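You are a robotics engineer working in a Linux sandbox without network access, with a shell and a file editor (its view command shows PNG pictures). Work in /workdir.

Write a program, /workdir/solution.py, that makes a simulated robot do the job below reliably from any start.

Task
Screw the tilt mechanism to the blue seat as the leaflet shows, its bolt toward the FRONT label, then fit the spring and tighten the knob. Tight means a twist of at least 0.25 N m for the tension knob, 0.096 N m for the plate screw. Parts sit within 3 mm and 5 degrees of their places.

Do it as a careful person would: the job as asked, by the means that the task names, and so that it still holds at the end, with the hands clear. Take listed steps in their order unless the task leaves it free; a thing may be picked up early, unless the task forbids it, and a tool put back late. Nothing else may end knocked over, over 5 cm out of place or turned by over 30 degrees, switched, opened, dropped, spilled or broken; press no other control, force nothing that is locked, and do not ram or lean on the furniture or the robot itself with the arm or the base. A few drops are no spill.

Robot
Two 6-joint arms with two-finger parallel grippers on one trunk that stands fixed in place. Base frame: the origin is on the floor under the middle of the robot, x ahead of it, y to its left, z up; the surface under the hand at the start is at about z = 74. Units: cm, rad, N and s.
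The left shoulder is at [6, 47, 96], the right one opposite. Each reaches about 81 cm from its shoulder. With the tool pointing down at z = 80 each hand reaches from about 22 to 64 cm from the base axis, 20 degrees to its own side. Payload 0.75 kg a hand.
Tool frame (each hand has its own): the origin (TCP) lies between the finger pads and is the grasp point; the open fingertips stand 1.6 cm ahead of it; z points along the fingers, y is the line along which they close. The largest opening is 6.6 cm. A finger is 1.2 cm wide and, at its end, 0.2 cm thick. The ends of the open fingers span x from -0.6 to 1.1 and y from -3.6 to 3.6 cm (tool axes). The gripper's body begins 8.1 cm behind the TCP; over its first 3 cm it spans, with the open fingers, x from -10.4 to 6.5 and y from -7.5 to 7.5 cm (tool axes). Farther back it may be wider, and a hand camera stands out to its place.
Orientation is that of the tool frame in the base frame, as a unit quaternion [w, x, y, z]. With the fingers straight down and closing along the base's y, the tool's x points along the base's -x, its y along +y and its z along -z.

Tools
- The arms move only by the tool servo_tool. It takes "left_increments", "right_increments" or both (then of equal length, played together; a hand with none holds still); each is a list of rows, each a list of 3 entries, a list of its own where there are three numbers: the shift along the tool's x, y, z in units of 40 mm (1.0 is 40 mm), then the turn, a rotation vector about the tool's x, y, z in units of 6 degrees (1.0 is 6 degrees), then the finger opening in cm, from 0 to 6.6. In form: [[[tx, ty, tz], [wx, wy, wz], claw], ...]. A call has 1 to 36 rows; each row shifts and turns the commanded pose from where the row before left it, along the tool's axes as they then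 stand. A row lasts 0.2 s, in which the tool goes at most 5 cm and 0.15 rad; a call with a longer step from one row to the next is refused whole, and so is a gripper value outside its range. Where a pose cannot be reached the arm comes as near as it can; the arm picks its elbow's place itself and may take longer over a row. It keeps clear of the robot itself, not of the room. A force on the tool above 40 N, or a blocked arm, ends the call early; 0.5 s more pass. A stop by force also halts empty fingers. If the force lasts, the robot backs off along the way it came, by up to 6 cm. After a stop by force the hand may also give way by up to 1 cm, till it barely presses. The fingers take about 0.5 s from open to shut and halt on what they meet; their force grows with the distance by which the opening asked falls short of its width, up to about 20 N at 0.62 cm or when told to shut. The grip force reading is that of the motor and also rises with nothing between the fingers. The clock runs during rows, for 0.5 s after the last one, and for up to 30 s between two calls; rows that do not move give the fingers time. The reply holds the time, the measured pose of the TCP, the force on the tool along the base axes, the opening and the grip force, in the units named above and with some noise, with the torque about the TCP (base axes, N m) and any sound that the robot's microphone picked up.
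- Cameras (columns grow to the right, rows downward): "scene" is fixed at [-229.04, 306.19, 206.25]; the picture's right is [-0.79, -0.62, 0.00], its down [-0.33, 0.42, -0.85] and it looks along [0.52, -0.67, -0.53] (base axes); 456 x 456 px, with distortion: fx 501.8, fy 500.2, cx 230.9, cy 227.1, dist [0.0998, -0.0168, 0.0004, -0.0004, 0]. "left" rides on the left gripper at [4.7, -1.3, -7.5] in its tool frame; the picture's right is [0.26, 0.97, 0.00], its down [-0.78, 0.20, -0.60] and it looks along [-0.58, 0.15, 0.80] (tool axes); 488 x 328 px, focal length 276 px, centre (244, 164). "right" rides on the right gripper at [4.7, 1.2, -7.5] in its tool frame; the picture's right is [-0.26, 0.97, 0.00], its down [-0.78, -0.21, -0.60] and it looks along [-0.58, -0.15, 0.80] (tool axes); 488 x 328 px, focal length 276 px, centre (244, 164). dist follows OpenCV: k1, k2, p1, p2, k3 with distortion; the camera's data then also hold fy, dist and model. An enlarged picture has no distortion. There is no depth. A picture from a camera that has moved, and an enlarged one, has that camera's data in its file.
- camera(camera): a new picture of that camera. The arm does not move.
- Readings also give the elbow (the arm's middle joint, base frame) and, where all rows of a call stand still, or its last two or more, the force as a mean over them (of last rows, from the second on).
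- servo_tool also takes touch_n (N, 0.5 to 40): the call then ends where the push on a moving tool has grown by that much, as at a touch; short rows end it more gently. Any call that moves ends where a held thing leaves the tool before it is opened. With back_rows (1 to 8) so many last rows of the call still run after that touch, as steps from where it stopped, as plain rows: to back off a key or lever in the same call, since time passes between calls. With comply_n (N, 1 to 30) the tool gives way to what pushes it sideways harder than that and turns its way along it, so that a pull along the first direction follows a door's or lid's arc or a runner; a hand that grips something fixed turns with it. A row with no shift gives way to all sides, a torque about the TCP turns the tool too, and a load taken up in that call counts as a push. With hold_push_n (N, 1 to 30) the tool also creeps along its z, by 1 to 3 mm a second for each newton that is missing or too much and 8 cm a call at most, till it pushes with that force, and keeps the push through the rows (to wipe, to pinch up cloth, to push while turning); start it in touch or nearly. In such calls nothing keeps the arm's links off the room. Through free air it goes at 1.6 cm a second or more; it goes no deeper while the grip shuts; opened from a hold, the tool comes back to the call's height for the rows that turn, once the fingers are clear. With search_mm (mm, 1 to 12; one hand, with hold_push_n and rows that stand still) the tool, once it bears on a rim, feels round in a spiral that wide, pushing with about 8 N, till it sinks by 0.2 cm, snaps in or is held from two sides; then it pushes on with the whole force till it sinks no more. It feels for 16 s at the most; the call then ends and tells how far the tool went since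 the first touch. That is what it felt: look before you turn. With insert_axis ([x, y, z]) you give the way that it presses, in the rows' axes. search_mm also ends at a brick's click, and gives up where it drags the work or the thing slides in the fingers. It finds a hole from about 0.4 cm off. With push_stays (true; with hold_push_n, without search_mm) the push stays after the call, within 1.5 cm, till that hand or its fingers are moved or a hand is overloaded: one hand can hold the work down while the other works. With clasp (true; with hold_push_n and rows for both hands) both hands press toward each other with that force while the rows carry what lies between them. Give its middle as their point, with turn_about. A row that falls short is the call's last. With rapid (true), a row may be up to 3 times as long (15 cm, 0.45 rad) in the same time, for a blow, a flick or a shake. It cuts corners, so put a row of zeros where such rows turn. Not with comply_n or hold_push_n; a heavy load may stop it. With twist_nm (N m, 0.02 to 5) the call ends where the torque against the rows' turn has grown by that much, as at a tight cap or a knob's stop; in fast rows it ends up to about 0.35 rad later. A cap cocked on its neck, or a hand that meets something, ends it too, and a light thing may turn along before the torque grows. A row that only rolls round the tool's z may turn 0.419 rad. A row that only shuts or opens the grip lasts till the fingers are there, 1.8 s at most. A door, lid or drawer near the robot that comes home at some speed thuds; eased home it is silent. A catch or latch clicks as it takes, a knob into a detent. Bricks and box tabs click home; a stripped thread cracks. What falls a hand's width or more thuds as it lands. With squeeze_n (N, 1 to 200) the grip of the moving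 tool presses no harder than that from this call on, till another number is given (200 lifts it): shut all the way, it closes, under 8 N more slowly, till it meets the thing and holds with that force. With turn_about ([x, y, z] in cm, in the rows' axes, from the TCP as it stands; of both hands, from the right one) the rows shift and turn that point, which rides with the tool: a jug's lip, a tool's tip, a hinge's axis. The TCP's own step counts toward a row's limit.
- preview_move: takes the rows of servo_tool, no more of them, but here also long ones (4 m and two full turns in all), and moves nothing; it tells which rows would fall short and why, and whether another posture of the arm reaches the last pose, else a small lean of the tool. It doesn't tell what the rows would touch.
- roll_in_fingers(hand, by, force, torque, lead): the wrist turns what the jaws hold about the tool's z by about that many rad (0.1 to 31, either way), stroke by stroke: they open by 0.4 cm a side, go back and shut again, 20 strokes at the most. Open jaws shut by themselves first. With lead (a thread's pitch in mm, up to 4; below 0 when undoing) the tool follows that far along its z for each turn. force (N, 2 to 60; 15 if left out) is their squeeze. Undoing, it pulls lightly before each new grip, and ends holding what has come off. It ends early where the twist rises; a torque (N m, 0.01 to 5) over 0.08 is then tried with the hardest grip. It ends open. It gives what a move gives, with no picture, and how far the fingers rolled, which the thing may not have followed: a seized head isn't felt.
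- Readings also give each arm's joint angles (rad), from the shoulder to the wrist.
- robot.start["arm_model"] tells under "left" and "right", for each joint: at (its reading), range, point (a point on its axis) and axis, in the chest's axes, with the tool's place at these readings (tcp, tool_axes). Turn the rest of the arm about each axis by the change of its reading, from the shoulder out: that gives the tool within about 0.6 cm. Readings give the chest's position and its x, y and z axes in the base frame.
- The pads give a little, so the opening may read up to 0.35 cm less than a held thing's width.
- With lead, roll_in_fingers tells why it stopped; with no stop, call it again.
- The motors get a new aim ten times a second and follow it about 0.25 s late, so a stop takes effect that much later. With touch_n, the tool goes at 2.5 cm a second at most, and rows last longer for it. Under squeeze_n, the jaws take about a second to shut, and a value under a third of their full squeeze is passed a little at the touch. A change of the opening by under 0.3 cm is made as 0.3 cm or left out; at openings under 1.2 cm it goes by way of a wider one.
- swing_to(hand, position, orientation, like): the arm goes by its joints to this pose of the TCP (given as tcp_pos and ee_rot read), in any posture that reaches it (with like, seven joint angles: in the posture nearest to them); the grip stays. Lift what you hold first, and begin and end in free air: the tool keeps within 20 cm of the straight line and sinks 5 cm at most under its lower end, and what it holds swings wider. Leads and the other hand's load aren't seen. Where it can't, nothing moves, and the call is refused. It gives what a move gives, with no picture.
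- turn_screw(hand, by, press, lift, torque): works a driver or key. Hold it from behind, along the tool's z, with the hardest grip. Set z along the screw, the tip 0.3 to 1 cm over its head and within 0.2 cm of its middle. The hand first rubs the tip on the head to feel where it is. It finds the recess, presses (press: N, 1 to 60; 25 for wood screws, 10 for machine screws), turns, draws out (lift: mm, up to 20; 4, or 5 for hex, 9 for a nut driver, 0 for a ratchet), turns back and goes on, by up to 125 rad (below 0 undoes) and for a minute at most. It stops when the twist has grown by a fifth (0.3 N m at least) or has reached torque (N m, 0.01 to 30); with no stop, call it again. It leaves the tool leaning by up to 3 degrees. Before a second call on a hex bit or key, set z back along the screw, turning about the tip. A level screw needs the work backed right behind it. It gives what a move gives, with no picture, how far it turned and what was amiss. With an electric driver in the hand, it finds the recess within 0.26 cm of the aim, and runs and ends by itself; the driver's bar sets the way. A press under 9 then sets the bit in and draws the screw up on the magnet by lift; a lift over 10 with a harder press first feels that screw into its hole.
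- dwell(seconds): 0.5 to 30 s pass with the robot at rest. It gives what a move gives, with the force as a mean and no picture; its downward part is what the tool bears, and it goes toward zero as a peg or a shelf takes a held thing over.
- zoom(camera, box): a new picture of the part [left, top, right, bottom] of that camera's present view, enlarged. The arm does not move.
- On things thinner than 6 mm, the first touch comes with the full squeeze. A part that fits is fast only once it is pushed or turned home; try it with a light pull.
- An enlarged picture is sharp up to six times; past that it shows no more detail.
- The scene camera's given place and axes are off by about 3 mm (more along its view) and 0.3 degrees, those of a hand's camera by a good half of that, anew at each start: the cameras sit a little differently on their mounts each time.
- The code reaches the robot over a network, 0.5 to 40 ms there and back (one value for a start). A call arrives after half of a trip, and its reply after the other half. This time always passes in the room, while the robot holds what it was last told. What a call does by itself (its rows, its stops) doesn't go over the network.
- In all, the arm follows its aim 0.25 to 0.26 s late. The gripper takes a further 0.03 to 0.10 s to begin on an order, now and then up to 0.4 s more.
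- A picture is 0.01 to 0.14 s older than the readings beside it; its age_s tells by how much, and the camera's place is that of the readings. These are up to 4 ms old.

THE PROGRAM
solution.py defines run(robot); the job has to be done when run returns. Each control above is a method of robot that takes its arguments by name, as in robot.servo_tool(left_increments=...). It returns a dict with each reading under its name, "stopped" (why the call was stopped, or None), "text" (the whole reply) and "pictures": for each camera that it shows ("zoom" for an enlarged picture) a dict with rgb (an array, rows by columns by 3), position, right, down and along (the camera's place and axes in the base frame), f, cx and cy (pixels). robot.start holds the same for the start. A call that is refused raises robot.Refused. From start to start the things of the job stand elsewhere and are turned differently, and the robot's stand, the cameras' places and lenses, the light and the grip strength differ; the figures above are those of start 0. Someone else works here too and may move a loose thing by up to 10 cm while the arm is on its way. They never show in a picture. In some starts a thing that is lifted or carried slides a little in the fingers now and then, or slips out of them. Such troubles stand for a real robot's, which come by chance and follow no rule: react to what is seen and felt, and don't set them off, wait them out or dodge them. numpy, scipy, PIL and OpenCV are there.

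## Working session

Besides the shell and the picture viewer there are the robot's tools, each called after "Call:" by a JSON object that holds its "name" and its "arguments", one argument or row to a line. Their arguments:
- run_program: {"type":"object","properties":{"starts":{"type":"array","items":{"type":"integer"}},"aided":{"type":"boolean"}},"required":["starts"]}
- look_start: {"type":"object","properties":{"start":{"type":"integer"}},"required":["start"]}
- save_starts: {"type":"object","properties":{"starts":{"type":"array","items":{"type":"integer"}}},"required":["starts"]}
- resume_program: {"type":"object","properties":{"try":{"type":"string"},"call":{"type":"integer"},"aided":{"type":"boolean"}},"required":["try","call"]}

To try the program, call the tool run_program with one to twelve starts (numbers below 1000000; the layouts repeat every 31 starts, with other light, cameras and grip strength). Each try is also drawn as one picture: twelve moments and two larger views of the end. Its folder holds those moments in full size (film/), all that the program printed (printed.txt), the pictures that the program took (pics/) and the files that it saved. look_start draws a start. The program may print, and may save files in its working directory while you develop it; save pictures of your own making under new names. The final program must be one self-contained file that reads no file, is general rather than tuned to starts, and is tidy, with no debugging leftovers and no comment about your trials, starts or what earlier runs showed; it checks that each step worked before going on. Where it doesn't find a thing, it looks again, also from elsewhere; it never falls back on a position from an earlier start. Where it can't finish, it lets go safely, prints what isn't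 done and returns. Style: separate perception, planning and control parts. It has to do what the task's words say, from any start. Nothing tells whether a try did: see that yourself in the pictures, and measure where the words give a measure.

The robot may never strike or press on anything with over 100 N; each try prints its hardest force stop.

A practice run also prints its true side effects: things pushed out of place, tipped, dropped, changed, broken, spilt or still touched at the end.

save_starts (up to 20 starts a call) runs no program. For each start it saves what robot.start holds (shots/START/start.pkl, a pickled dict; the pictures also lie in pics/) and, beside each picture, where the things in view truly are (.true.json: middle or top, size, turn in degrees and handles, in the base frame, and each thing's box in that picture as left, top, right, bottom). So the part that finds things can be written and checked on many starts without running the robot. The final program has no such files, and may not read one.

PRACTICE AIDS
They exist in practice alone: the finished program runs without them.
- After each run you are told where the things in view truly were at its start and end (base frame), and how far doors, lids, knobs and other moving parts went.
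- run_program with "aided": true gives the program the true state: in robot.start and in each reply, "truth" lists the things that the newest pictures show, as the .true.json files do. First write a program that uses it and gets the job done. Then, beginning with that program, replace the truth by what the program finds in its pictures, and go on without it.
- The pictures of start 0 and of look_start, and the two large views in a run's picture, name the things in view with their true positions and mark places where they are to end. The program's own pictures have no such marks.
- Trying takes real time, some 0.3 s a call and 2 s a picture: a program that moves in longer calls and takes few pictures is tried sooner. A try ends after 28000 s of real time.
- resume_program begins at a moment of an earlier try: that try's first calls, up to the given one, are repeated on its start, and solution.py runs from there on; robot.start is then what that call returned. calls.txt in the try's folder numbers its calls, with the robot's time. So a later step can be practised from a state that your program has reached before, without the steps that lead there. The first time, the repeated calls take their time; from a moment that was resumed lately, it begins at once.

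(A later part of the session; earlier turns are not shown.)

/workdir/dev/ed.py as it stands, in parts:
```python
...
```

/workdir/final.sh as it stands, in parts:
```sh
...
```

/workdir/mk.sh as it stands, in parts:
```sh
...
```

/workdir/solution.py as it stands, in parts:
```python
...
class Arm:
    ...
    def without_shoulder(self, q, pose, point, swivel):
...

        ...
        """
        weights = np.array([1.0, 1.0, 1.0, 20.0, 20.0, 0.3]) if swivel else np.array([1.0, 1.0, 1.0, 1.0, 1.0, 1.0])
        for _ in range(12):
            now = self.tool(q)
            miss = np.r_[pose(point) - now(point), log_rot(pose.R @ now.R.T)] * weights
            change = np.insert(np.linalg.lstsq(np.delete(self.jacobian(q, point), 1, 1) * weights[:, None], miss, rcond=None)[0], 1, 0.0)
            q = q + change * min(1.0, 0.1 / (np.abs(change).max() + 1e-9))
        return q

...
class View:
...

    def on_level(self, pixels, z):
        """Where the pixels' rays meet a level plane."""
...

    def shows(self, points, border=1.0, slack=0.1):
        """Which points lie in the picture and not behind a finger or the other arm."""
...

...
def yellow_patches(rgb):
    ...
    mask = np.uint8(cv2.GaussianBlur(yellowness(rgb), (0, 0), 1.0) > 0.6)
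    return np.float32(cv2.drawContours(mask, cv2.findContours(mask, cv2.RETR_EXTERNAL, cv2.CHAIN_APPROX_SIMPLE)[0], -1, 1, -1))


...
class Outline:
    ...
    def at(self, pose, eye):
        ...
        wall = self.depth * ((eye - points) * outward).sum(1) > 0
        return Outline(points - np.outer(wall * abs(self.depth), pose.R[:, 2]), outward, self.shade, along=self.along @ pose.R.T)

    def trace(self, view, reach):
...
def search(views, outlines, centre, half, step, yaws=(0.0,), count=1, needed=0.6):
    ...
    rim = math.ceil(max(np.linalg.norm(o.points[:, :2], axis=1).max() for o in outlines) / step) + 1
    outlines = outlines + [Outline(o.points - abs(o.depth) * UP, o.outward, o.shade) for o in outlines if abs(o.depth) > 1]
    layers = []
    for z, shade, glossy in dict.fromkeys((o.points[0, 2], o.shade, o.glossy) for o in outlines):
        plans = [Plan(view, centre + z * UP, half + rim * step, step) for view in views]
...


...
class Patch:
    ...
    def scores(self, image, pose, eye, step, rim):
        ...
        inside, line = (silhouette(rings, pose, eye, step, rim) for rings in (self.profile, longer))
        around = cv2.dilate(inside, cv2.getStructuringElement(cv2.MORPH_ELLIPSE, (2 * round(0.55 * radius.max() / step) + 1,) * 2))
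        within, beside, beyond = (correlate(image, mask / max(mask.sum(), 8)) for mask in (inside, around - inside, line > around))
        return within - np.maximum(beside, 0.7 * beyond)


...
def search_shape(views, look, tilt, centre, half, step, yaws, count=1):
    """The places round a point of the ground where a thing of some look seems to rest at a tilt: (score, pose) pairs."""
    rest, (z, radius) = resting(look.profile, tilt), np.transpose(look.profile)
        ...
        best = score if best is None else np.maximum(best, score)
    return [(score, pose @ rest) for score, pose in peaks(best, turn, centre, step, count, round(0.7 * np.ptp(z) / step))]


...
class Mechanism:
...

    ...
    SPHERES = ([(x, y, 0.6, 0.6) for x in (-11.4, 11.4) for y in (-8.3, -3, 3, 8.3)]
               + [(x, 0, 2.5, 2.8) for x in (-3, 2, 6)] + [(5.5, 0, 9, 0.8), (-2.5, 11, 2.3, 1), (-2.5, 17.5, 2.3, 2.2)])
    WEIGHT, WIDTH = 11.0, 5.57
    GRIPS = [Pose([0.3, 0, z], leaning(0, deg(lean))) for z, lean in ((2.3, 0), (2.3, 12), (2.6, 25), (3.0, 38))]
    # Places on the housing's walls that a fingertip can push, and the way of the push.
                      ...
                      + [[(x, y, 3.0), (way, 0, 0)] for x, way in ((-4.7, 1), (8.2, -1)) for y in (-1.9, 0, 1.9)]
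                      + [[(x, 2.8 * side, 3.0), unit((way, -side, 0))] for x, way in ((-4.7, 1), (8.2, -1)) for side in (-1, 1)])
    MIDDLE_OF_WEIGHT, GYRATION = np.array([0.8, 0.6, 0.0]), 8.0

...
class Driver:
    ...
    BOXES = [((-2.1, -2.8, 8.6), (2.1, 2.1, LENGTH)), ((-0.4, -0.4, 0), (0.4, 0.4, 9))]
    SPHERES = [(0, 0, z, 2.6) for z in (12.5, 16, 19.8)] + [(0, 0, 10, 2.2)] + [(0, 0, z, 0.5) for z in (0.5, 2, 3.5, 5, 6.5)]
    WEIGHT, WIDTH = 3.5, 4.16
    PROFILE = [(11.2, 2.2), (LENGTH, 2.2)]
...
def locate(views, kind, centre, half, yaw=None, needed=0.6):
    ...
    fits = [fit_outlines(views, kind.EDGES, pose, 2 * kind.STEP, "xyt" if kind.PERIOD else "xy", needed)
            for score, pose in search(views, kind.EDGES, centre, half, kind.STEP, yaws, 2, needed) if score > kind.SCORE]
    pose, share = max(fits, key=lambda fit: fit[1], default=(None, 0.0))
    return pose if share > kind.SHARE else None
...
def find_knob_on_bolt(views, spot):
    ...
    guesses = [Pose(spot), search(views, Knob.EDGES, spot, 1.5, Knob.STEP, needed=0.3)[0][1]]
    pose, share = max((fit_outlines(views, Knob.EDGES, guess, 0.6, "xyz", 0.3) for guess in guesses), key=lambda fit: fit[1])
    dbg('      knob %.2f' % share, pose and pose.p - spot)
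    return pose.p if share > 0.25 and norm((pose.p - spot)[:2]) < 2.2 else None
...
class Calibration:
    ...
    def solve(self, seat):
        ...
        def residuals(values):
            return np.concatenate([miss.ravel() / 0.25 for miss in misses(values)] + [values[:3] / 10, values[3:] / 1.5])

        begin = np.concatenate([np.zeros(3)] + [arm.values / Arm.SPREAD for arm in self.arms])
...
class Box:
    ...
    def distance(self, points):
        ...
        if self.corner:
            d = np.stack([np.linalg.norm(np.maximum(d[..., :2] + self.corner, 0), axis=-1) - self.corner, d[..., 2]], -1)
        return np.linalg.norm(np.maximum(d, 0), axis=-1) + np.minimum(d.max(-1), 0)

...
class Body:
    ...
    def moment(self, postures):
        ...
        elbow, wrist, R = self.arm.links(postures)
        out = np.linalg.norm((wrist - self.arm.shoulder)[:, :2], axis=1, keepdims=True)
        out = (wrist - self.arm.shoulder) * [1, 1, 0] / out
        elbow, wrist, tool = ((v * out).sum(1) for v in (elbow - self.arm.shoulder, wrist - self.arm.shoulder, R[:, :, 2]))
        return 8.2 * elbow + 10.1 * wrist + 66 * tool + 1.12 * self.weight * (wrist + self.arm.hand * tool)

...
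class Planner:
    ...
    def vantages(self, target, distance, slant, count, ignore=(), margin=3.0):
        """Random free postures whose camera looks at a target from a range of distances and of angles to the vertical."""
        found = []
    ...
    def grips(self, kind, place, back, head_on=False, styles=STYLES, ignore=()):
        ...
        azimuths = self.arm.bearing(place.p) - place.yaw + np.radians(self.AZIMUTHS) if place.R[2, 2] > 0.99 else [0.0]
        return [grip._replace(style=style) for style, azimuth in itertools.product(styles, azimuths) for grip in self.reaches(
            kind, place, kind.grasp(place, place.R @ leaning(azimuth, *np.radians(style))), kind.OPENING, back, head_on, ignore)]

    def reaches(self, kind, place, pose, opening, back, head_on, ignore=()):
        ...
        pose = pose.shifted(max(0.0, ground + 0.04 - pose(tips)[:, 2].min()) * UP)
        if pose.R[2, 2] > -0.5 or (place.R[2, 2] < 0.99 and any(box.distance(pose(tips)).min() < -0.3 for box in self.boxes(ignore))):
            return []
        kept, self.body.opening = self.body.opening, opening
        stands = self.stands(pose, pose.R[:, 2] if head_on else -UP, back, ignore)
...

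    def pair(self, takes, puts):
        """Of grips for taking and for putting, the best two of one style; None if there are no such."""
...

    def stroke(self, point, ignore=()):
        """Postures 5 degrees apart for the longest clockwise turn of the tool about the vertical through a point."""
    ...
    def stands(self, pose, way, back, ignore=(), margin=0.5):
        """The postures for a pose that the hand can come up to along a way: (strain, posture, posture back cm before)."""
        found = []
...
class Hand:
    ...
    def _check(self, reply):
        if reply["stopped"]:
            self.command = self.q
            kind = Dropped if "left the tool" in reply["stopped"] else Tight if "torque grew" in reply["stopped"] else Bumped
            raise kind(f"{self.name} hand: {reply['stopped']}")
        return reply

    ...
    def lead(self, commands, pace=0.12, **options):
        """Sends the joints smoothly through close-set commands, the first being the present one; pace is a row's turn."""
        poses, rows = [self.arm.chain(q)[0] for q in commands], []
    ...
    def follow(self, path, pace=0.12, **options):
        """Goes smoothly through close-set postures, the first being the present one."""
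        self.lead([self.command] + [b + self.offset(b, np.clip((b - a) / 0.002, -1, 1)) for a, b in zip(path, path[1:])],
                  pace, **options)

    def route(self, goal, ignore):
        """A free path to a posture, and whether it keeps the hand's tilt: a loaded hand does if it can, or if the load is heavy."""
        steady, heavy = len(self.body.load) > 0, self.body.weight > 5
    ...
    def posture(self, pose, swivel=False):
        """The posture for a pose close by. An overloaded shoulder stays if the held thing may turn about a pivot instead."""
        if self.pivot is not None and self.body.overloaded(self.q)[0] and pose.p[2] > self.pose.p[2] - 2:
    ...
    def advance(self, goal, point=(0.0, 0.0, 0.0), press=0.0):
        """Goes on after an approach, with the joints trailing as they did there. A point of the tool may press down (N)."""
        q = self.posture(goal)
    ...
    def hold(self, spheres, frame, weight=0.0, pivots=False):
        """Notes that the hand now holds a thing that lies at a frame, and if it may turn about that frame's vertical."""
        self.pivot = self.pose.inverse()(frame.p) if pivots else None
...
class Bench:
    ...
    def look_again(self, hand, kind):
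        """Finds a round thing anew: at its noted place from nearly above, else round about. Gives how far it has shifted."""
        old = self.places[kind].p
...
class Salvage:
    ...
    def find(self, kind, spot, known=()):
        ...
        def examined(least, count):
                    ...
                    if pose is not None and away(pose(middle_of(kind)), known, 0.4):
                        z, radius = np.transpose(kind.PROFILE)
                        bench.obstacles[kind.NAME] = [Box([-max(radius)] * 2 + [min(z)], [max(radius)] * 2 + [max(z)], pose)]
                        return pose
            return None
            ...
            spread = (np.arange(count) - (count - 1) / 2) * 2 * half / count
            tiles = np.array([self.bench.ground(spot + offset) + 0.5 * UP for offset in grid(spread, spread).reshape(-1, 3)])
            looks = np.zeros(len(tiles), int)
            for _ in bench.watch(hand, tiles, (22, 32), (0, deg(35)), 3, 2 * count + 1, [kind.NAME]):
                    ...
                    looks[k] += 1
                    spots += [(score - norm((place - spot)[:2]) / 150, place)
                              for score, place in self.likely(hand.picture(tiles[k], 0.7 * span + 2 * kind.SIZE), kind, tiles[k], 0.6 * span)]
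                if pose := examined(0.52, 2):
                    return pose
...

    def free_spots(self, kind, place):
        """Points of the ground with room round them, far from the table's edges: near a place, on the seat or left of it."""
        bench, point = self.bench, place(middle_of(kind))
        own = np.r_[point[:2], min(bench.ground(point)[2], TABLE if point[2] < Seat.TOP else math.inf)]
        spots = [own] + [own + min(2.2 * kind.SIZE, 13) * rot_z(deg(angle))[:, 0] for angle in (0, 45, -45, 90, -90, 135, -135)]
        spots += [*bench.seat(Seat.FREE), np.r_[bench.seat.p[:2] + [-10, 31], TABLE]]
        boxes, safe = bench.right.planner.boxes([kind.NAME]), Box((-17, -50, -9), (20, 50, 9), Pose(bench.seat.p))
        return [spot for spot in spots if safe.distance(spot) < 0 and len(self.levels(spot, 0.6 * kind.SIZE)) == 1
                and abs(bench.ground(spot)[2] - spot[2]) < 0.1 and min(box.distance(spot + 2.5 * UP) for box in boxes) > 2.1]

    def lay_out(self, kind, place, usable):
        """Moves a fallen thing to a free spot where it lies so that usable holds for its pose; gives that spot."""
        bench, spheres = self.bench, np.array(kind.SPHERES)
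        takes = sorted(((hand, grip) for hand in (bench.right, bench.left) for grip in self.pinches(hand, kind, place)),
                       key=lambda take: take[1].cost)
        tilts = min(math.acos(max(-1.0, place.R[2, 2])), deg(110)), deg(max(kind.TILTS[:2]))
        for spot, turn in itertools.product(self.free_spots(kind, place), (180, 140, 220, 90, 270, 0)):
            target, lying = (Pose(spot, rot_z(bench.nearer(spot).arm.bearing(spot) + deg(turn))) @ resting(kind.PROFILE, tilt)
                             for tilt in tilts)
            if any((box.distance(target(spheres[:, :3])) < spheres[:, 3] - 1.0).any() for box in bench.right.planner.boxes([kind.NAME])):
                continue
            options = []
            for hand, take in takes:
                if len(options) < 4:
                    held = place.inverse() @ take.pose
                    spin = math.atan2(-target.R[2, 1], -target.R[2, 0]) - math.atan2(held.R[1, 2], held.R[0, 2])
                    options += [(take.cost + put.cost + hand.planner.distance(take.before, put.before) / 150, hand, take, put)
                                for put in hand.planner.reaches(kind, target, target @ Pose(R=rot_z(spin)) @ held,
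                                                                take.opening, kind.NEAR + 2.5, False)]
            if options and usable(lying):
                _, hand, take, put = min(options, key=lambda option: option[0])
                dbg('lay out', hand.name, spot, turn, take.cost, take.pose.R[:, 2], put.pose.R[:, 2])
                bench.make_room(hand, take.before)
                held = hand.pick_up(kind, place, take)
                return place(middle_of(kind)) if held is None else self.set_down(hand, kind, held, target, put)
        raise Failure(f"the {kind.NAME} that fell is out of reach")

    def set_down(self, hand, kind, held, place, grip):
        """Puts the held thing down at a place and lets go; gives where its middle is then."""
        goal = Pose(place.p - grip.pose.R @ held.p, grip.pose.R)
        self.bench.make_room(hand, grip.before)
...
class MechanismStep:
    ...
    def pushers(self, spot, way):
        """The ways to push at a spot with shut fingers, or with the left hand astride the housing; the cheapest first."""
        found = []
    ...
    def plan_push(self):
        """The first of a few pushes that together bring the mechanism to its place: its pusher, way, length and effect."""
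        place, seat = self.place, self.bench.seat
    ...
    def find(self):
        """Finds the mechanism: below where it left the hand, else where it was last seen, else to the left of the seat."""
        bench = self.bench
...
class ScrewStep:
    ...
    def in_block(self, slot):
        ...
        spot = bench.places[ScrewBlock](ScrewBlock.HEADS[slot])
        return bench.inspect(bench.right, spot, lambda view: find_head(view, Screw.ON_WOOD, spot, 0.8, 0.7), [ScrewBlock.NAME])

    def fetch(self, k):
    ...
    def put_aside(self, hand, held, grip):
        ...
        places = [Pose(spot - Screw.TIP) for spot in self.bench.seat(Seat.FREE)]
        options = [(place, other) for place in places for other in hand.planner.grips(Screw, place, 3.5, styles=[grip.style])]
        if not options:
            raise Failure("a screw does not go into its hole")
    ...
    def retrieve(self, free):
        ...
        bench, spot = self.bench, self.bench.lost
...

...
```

```bash
cd /workdir && cat > /tmp/e.py <<'E'
exec(open('dev/ed.py').read())
sub('10','''        weights = np.array([1.0, 1.0, 1.0, 20.0, 20.0, 0.3]) if swivel else np.array([1.0, 1.0, 1.0, 1.0, 1.0, 1.0])
''','''        weights = np.array([1.0, 1.0, 1.0, 20.0, 20.0, 0.3]) if swivel else np.ones(6)
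''')
sub('10','''            change = np.insert(np.linalg.lstsq(np.delete(self.jacobian(q, point), 1, 1) * weights[:, None], miss, rcond=None)[0], 1, 0.0)
''','''            others = np.delete(self.jacobian(q, point), 1, axis=1) * weights[:, None]
            change = np.insert(np.linalg.lstsq(others, miss, rcond=None)[0], 1, 0.0)
''')
sub('20','''    return np.float32(cv2.drawContours(mask, cv2.findContours(mask, cv2.RETR_EXTERNAL, cv2.CHAIN_APPROX_SIMPLE)[0], -1, 1, -1))
''','''    contours = cv2.findContours(mask, cv2.RETR_EXTERNAL, cv2.CHAIN_APPROX_SIMPLE)[0]
    return np.float32(cv2.drawContours(mask, contours, -1, 1, -1))
''')
sub('20','''        return Outline(points - np.outer(wall * abs(self.depth), pose.R[:, 2]), outward, self.shade, along=self.along @ pose.R.T)
''','''        points -= np.outer(wall * abs(self.depth), pose.R[:, 2])
        return Outline(points, outward, self.shade, along=self.along @ pose.R.T)
''')
sub('20','''    outlines = outlines + [Outline(o.points - abs(o.depth) * UP, o.outward, o.shade) for o in outlines if abs(o.depth) > 1]
    layers = []
''','''    feet = [Outline(o.points - abs(o.depth) * UP, o.outward, o.shade) for o in outlines if abs(o.depth) > 1]
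    outlines, layers = outlines + feet, []
''')
sub('20','''        around = cv2.dilate(inside, cv2.getStructuringElement(cv2.MORPH_ELLIPSE, (2 * round(0.55 * radius.max() / step) + 1,) * 2))
        within, beside, beyond = (correlate(image, mask / max(mask.sum(), 8)) for mask in (inside, around - inside, line > around))
''','''        width = 2 * round(0.55 * radius.max() / step) + 1
        around = cv2.dilate(inside, cv2.getStructuringElement(cv2.MORPH_ELLIPSE, (width, width)))
        within, beside, beyond = (correlate(image, mask / max(mask.sum(), 8))
                                  for mask in (inside, around - inside, line > around))
''')
sub('20','The places round a point of the ground where a thing of some look seems to rest at a tilt: (score, pose) pairs.','Where round a point of the ground a thing of some look seems to rest at a tilt: (score, pose) pairs.')
sub('20','''    return [(score, pose @ rest) for score, pose in peaks(best, turn, centre, step, count, round(0.7 * np.ptp(z) / step))]
''','''    found = peaks(best, turn, centre, step, count, round(0.7 * np.ptp(z) / step))
    return [(score, pose @ rest) for score, pose in found]
''')
sub('25','''               + [(x, 0, 2.5, 2.8) for x in (-3, 2, 6)] + [(5.5, 0, 9, 0.8), (-2.5, 11, 2.3, 1), (-2.5, 17.5, 2.3, 2.2)])
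''','''               + [(x, 0, 2.5, 2.8) for x in (-3, 2, 6)]
               + [(5.5, 0, 9, 0.8), (-2.5, 11, 2.3, 1), (-2.5, 17.5, 2.3, 2.2)])
''')
sub('25','''unit((way, -side, 0))] for x, way in ((-4.7, 1), (8.2, -1)) for side in (-1, 1)])''','''unit((way, -side, 0))]
                         for x, way in ((-4.7, 1), (8.2, -1)) for side in (-1, 1)])''')
sub('25','''    SPHERES = [(0, 0, z, 2.6) for z in (12.5, 16, 19.8)] + [(0, 0, 10, 2.2)] + [(0, 0, z, 0.5) for z in (0.5, 2, 3.5, 5, 6.5)]
''','''    SPHERES = ([(0, 0, z, 2.6) for z in (12.5, 16, 19.8)] + [(0, 0, 10, 2.2)]
               + [(0, 0, z, 0.5) for z in (0.5, 2, 3.5, 5, 6.5)])
''')
sub('30','''kind.STEP, yaws, 2, needed) if score > kind.SCORE]''','''kind.STEP, yaws, 2, needed)
            if score > kind.SCORE]''')
sub('30','''    pose, share = max((fit_outlines(views, Knob.EDGES, guess, 0.6, "xyz", 0.3) for guess in guesses), key=lambda fit: fit[1])
''','''    fits = [fit_outlines(views, Knob.EDGES, guess, 0.6, "xyz", 0.3) for guess in guesses]
    pose, share = max(fits, key=lambda fit: fit[1])
''')
sub('30','''            return np.concatenate([miss.ravel() / 0.25 for miss in misses(values)] + [values[:3] / 10, values[3:] / 1.5])
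''','''            priors = [values[:3] / 10, values[3:] / 1.5]
            return np.concatenate([miss.ravel() / 0.25 for miss in misses(values)] + priors)
''')
sub('40','''            d = np.stack([np.linalg.norm(np.maximum(d[..., :2] + self.corner, 0), axis=-1) - self.corner, d[..., 2]], -1)
''','''            aside = np.linalg.norm(np.maximum(d[..., :2] + self.corner, 0), axis=-1) - self.corner
            d = np.stack([aside, d[..., 2]], -1)
''')
sub('40','''        out = np.linalg.norm((wrist - self.arm.shoulder)[:, :2], axis=1, keepdims=True)
        out = (wrist - self.arm.shoulder) * [1, 1, 0] / out
        elbow, wrist, tool = ((v * out).sum(1) for v in (elbow - self.arm.shoulder, wrist - self.arm.shoulder, R[:, :, 2]))
''','''        elbow, wrist = elbow - self.arm.shoulder, wrist - self.arm.shoulder
        out = wrist * [1, 1, 0] / np.linalg.norm(wrist[:, :2], axis=1, keepdims=True)
        elbow, wrist, tool = ((v * out).sum(1) for v in (elbow, wrist, R[:, :, 2]))
''')
sub('40','Random free postures whose camera looks at a target from a range of distances and of angles to the vertical.','Random free postures whose camera looks at a target from a range of distances and of slants.')
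sub('40','''        return [grip._replace(style=style) for style, azimuth in itertools.product(styles, azimuths) for grip in self.reaches(
            kind, place, kind.grasp(place, place.R @ leaning(azimuth, *np.radians(style))), kind.OPENING, back, head_on, ignore)]
''','''        poses = [(style, kind.grasp(place, place.R @ leaning(azimuth, *np.radians(style))))
                 for style, azimuth in itertools.product(styles, azimuths)]
        return [grip._replace(style=style) for style, pose in poses
                for grip in self.reaches(kind, place, pose, kind.OPENING, back, head_on, ignore)]
''')
sub('40','''        if pose.R[2, 2] > -0.5 or (place.R[2, 2] < 0.99 and any(box.distance(pose(tips)).min() < -0.3 for box in self.boxes(ignore))):
            return []
''','''        buried = place.R[2, 2] < 0.99 and any(box.distance(pose(tips)).min() < -0.3 for box in self.boxes(ignore))
        if buried or pose.R[2, 2] > -0.5:
            return []
''')
sub('40','The postures for a pose that the hand can come up to along a way: (strain, posture, posture back cm before).','How the hand can come up to a pose along a way: (strain, posture, posture back cm before) for each.')
sub('50','''        if reply["stopped"]:
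            self.command = self.q
            kind = Dropped if "left the tool" in reply["stopped"] else Tight if "torque grew" in reply["stopped"] else Bumped
            raise kind(f"{self.name} hand: {reply['stopped']}")
''','''        if why := reply["stopped"]:
            self.command = self.q
            kind = Dropped if "left the tool" in why else Tight if "torque grew" in why else Bumped
            raise kind(f"{self.name} hand: {why}")
''')
sub('50',"Sends the joints smoothly through close-set commands, the first being the present one; pace is a row's turn.","Sends the joints through close-set commands, the first being the present one; pace is a row's turn.")
sub('50','''        self.lead([self.command] + [b + self.offset(b, np.clip((b - a) / 0.002, -1, 1)) for a, b in zip(path, path[1:])],
                  pace, **options)
''','''        commands = [b + self.offset(b, np.clip((b - a) / 0.002, -1, 1)) for a, b in zip(path, path[1:])]
        self.lead([self.command] + commands, pace, **options)
''')
sub('50',"A free path to a posture, and whether it keeps the hand's tilt: a loaded hand does if it can, or if the load is heavy.","A free path to a posture, and whether it keeps the hand's tilt: it should with a load, must with a heavy one.")
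sub('50',"A free path to a posture, and whether it keeps the hand's tilt: it should with a load, must with a heavy one.","A free path to a posture, and if it keeps the hand's tilt: it should with a load, must with a heavy one.")
sub('50',"The posture for a pose close by. An overloaded shoulder stays if the held thing may turn about a pivot instead.","The posture for a pose close by. An overloaded shoulder stays if the held thing may pivot instead.")
sub('50',"Goes on after an approach, with the joints trailing as they did there. A point of the tool may press down (N).","Goes on after an approach, with the joints trailing as they did there. A point may press down (N).")
sub('50',"Notes that the hand now holds a thing that lies at a frame, and if it may turn about that frame's vertical.","Notes that the hand holds a thing that lies at a frame, and if it may pivot about that frame's origin.")
sub('60',"Finds a round thing anew: at its noted place from nearly above, else round about. Gives how far it has shifted.","Finds a round thing anew, at its noted place or else round about. Gives how far it has shifted.")
sub('61','''                        z, radius = np.transpose(kind.PROFILE)
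                        bench.obstacles[kind.NAME] = [Box([-max(radius)] * 2 + [min(z)], [max(radius)] * 2 + [max(z)], pose)]
''','''                        (low, _), (high, r) = np.min(kind.PROFILE, axis=0), np.max(kind.PROFILE, axis=0)
                        bench.obstacles[kind.NAME] = [Box((-r, -r, low), (r, r, high), pose)]
''')
sub('61','''            tiles = np.array([self.bench.ground(spot + offset) + 0.5 * UP for offset in grid(spread, spread).reshape(-1, 3)])
''','''            tiles = np.array([bench.ground(point) + 0.5 * UP for point in spot + grid(spread, spread).reshape(-1, 3)])
''')
sub('61','''                    spots += [(score - norm((place - spot)[:2]) / 150, place)
                              for score, place in self.likely(hand.picture(tiles[k], 0.7 * span + 2 * kind.SIZE), kind, tiles[k], 0.6 * span)]
''','''                    view = hand.picture(tiles[k], 0.7 * span + 2 * kind.SIZE)
                    spots += [(score - norm((place - spot)[:2]) / 150, place)
                              for score, place in self.likely(view, kind, tiles[k], 0.6 * span)]
''')
cut('61','    def free_spots(','    def set_down(','''    def free_spots(self, kind, place):
        """Free points of the ground, far from the table's edges: near a place, on the seat or to the left of it."""
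        bench, point, away = self.bench, place(middle_of(kind)), min(2.2 * kind.SIZE, 13)
        own = np.r_[point[:2], min(bench.ground(point)[2], TABLE if point[2] < Seat.TOP else math.inf)]
        spots = [own] + [own + away * rot_z(deg(angle))[:, 0] for angle in (0, 45, -45, 90, -90, 135, -135)]
        spots += [*bench.seat(Seat.FREE), np.r_[bench.seat.p[:2] + [-10, 31], TABLE]]
        boxes, safe = bench.right.planner.boxes([kind.NAME]), Box((-17, -50, -9), (20, 50, 9), Pose(bench.seat.p))
        return [spot for spot in spots
                if safe.distance(spot) < 0 and len(self.levels(spot, 0.6 * kind.SIZE)) == 1
                and abs(bench.ground(spot)[2] - spot[2]) < 0.1
                and min(box.distance(spot + 2.5 * UP) for box in boxes) > 2.1]

    def lay_out(self, kind, place, usable):
        """Moves a fallen thing to a free spot where it lies so that usable holds for its pose; gives that spot."""
        bench, spheres, boxes = self.bench, np.array(kind.SPHERES), self.bench.right.planner.boxes([kind.NAME])
        takes = sorted(((hand, grip) for hand in (bench.right, bench.left) for grip in self.pinches(hand, kind, place)),
                       key=lambda take: take[1].cost)
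        tilts = min(math.acos(max(-1.0, place.R[2, 2])), deg(110)), deg(max(kind.TILTS[:2]))
        for spot, turn in itertools.product(self.free_spots(kind, place), (180, 140, 220, 90, 270, 0)):
            frame = Pose(spot, rot_z(bench.nearer(spot).arm.bearing(spot) + deg(turn)))
            target, lying = (frame @ resting(kind.PROFILE, tilt) for tilt in tilts)
            if any((box.distance(target(spheres[:, :3])) < spheres[:, 3] - 1.0).any() for box in boxes):
                continue
            options = []
            for hand, take in takes:
                if len(options) < 4:
                    planner, held = hand.planner, place.inverse() @ take.pose
                    spin = math.atan2(-target.R[2, 1], -target.R[2, 0]) - math.atan2(held.R[1, 2], held.R[0, 2])
                    pose = target @ Pose(R=rot_z(spin)) @ held
                    options += [(take.cost + put.cost + planner.distance(take.before, put.before) / 150, hand, take, put)
                                for put in planner.reaches(kind, target, pose, take.opening, kind.NEAR + 2.5, False)]
            if options and usable(lying):
                _, hand, take, put = min(options, key=lambda option: option[0])
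                dbg('lay out', hand.name, spot, turn, take.cost, take.pose.R[:, 2], put.pose.R[:, 2])
                bench.make_room(hand, take.before)
                held = hand.pick_up(kind, place, take)
                return place(middle_of(kind)) if held is None else self.set_down(hand, kind, held, target, put)
        raise Failure(f"the {kind.NAME} that fell is out of reach")

''')
sub('61','''                    options += [(take.cost + put.cost + planner.distance(take.before, put.before) / 150, hand, take, put)
                                for put in planner.reaches(kind, target, pose, take.opening, kind.NEAR + 2.5, False)]
''','''                    options += [(planner.cost(take, put), hand, take, put)
                                for put in planner.reaches(kind, target, pose, take.opening, kind.NEAR + 2.5, False)]
''')
cut('40','    def pair(self','    def stroke(','''    def cost(self, take, put):
        """How awkward it is to carry a thing from one grip to another."""
        flipped = take.before[4] * put.before[4] < 0
        return take.cost + put.cost + self.distance(take.before, put.before) / 150 + 2 * flipped

    def pair(self, takes, puts):
        """Of grips for taking and for putting, the best two of one style; None if there are no such."""
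        return min(((take, put) for take in takes for put in puts if take.style == put.style),
                   key=lambda pair: self.cost(*pair), default=None)

''')
sub('62','The ways to push at a spot with shut fingers, or with the left hand astride the housing; the cheapest first.','The ways to push at a spot with shut fingers, or with a hand astride the housing; the cheapest first.')
sub('62','The first of a few pushes that together bring the mechanism to its place: its pusher, way, length and effect.','The first of a few pushes that bring the mechanism to its place: its pusher, way, length and effect.')
sub('62','Finds the mechanism: below where it left the hand, else where it was last seen, else to the left of the seat.','Finds the mechanism: below where it left the hand, else where it was last seen, else left of the seat.')
sub('63','''find_head(view, Screw.ON_WOOD, spot, 0.8, 0.7), [ScrewBlock.NAME])''','''find_head(view, Screw.ON_WOOD, spot, 0.8, 0.7),
                             [ScrewBlock.NAME])''')
sub('63','''        options = [(place, other) for place in places for other in hand.planner.grips(Screw, place, 3.5, styles=[grip.style])]
''','''        options = [(place, other) for place in places
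                   for other in hand.planner.grips(Screw, place, 3.5, styles=[grip.style])]
''')
sub('63','Looks for the lost screw: in the holes close by, else wherever it lies. From there it is taken to a free hole.','Looks for the lost screw in the holes close by, else wherever it lies, and takes it to a free hole.')
sub('63','''        known = [*slots[self.stock], *(head for head in self.heads if head is not None), bench.places[Mechanism](Mechanism.BOLT)]
''','''        known = [head for head in self.heads if head is not None]
        known += [*slots[self.stock], bench.places[Mechanism](Mechanism.BOLT)]
''')
sub('63','''3.5) for hand in (left, right) for k in range(4)}''','''3.5)
                     for hand in (left, right) for k in range(4)}''')
sub('64','''        views = [bench.right.picture() for _ in bench.watch(bench.right, tops, (14, 24), (0, deg(50)), 2, 3, [Driver.NAME])]
''','''        views = [bench.right.picture()
                 for _ in bench.watch(bench.right, tops, (14, 24), (0, deg(50)), 2, 3, [Driver.NAME])]
''')
sub('64','''            for take in hand.planner.reaches(Driver, place, place @ Pose(R=rot_z(deg(roll))) @ grip, Hand.OPEN, 6.0, True):
                options.append((take.cost + abs(roll) / 15 + (height - self.LOW) / 4, hand, take.pose, take.before, grip))
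''','''            pose, cost = place @ Pose(R=rot_z(deg(roll))) @ grip, abs(roll) / 15 + (height - self.LOW) / 4
            options += [(cost + take.cost, hand, take.pose, take.before, grip)
                        for take in hand.planner.reaches(Driver, place, pose, Hand.OPEN, 6.0, True)]
''')
sub('64',"The best way to hold the driver upright on a point: (strain, the driver's pose, the posture over it), or None.","The best way to hold the driver upright on a point: (strain, its pose, the posture over it), or None.")
sub('64','''            place = Pose((bench.heads[k] if head is None else head) + radius * rot_z(deg(angle))[:, 0], rot_z(self.pose.yaw))
''','''            head = bench.heads[k] if head is None else head
            place = Pose(head + radius * rot_z(deg(angle))[:, 0], rot_z(self.pose.yaw))
''')
sub('64',"Where to hold the driver out for the free hand to come to a pose on it: the posture, and the other's before it.","The postures in which one hand holds the driver out, and the other is about to come to a pose on it.")
sub('64','''                cost = holds[0] + comes[0] + holder.planner.distance(holds[1], holder.q) / 150 + abs(place.p[0] - 33) / 20
                options.append((cost, holds[1], comes[2]))
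''','''                cost = holder.planner.distance(holds[1], holder.q) / 150 + abs(place.p[0] - 33) / 20
                options.append((cost + holds[0] + comes[0], holds[1], comes[2]))
''')
sub('64','''            if norm((self.pose.p - mouth)[:2]) < 0.2 and hand.advance((place @ self.grip).shifted(-0.9 * UP), hand.pivot) < 0.4:
                hand.slide((place @ self.grip).shifted((home.p[2] - mouth[2]) * UP), 0.8)
''','''            goal = place @ self.grip
            if norm((self.pose.p - mouth)[:2]) < 0.2 and hand.advance(goal.shifted(-0.9 * UP), hand.pivot) < 0.4:
                hand.slide(goal.shifted((home.p[2] - mouth[2]) * UP), 0.8)
''')
sub('65',"The best way to carry a thing from a place to the bolt, or to a spot if one is given; None if there is none.","The best way to carry a thing from a place to the bolt, or to a given spot; None if there is none.")
sub('65','''q, 0.0) for k, q in enumerate(stroke)]''','''q, 0.0)
                 for k, q in enumerate(stroke)]''')
sub('70',"Does a step's actions; after trouble it lets go and begins them anew, twice at the most. Tells if they got done.","Does a step's actions; after trouble it lets go and begins anew, twice at the most. Tells if they got done.")
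E
python /tmp/e.py;  grep -v '^ *dbg(\|# dbg$' src/[1-7]*.py -n | awk -F: '{l=$0; sub(/^[^:]*:[^:]*:/,"",l); if (length(l)>120) print substr($1,5,2)":"$2":"l}'; ./final.sh; grep -n 'dbg\|traceback' solution.py; python - <<'E'
import ast,re,collections
s=open('/workdir/solution.py').read(); t=ast.parse(s)
names=collections.Counter(re.findall(r'[A-Za-z_]\w*',s))
for n in ast.walk(t):
    if isinstance(n,(ast.FunctionDef,ast.ClassDef)) and names[n.name]==1: print('unused',n.name)
print([k for k,v in names.items() if v==1 and k.isupper()])
for f in ast.walk(t):
    if isinstance(f,ast.FunctionDef):
        st=collections.Counter(n.id for n in ast.walk(f) if isinstance(n,ast.Name) and isinstance(n.ctx,ast.Store)); ld={n.id for n in ast.walk(f) if isinstance(n,ast.Name) and isinstance(n.ctx,ast.Load)}
        u=[k for k in list(st)+[a.arg for a in f.args.args] if k not in ld and k not in('_','self','cls')]
        if u: print(f.name,u)
exec(compile(s,'s','exec'),{})
E
```

```text
3102 solution.py
unused __call__
unused __matmul__
unused on_level
['ZYZ', 'RETR_EXTERNAL', 'CHAIN_APPROX_SIMPLE', 'INTER_NEAREST', 'MORPH_ELLIPSE', 'BORDER_CONSTANT', 'INTER_LINEAR']
stand ['q']
```

```bash
cd /workdir && cat > /tmp/e.py <<'E'
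exec(open('dev/ed.py').read())
cut('20','    def on_level(','    def shows(')
sub('64','for strain, q, over in hand.planner.stands(place @ grip','for strain, _, over in hand.planner.stands(place @ grip')
E
python /tmp/e.py; grep -n on_level src/* dev/e44.py dev/rec2.py; ./mk.sh dev/e44.py; python -c "exec(open('solution.py').read())"; cp -r src src_bak_0400
```

```text
(no output)
```

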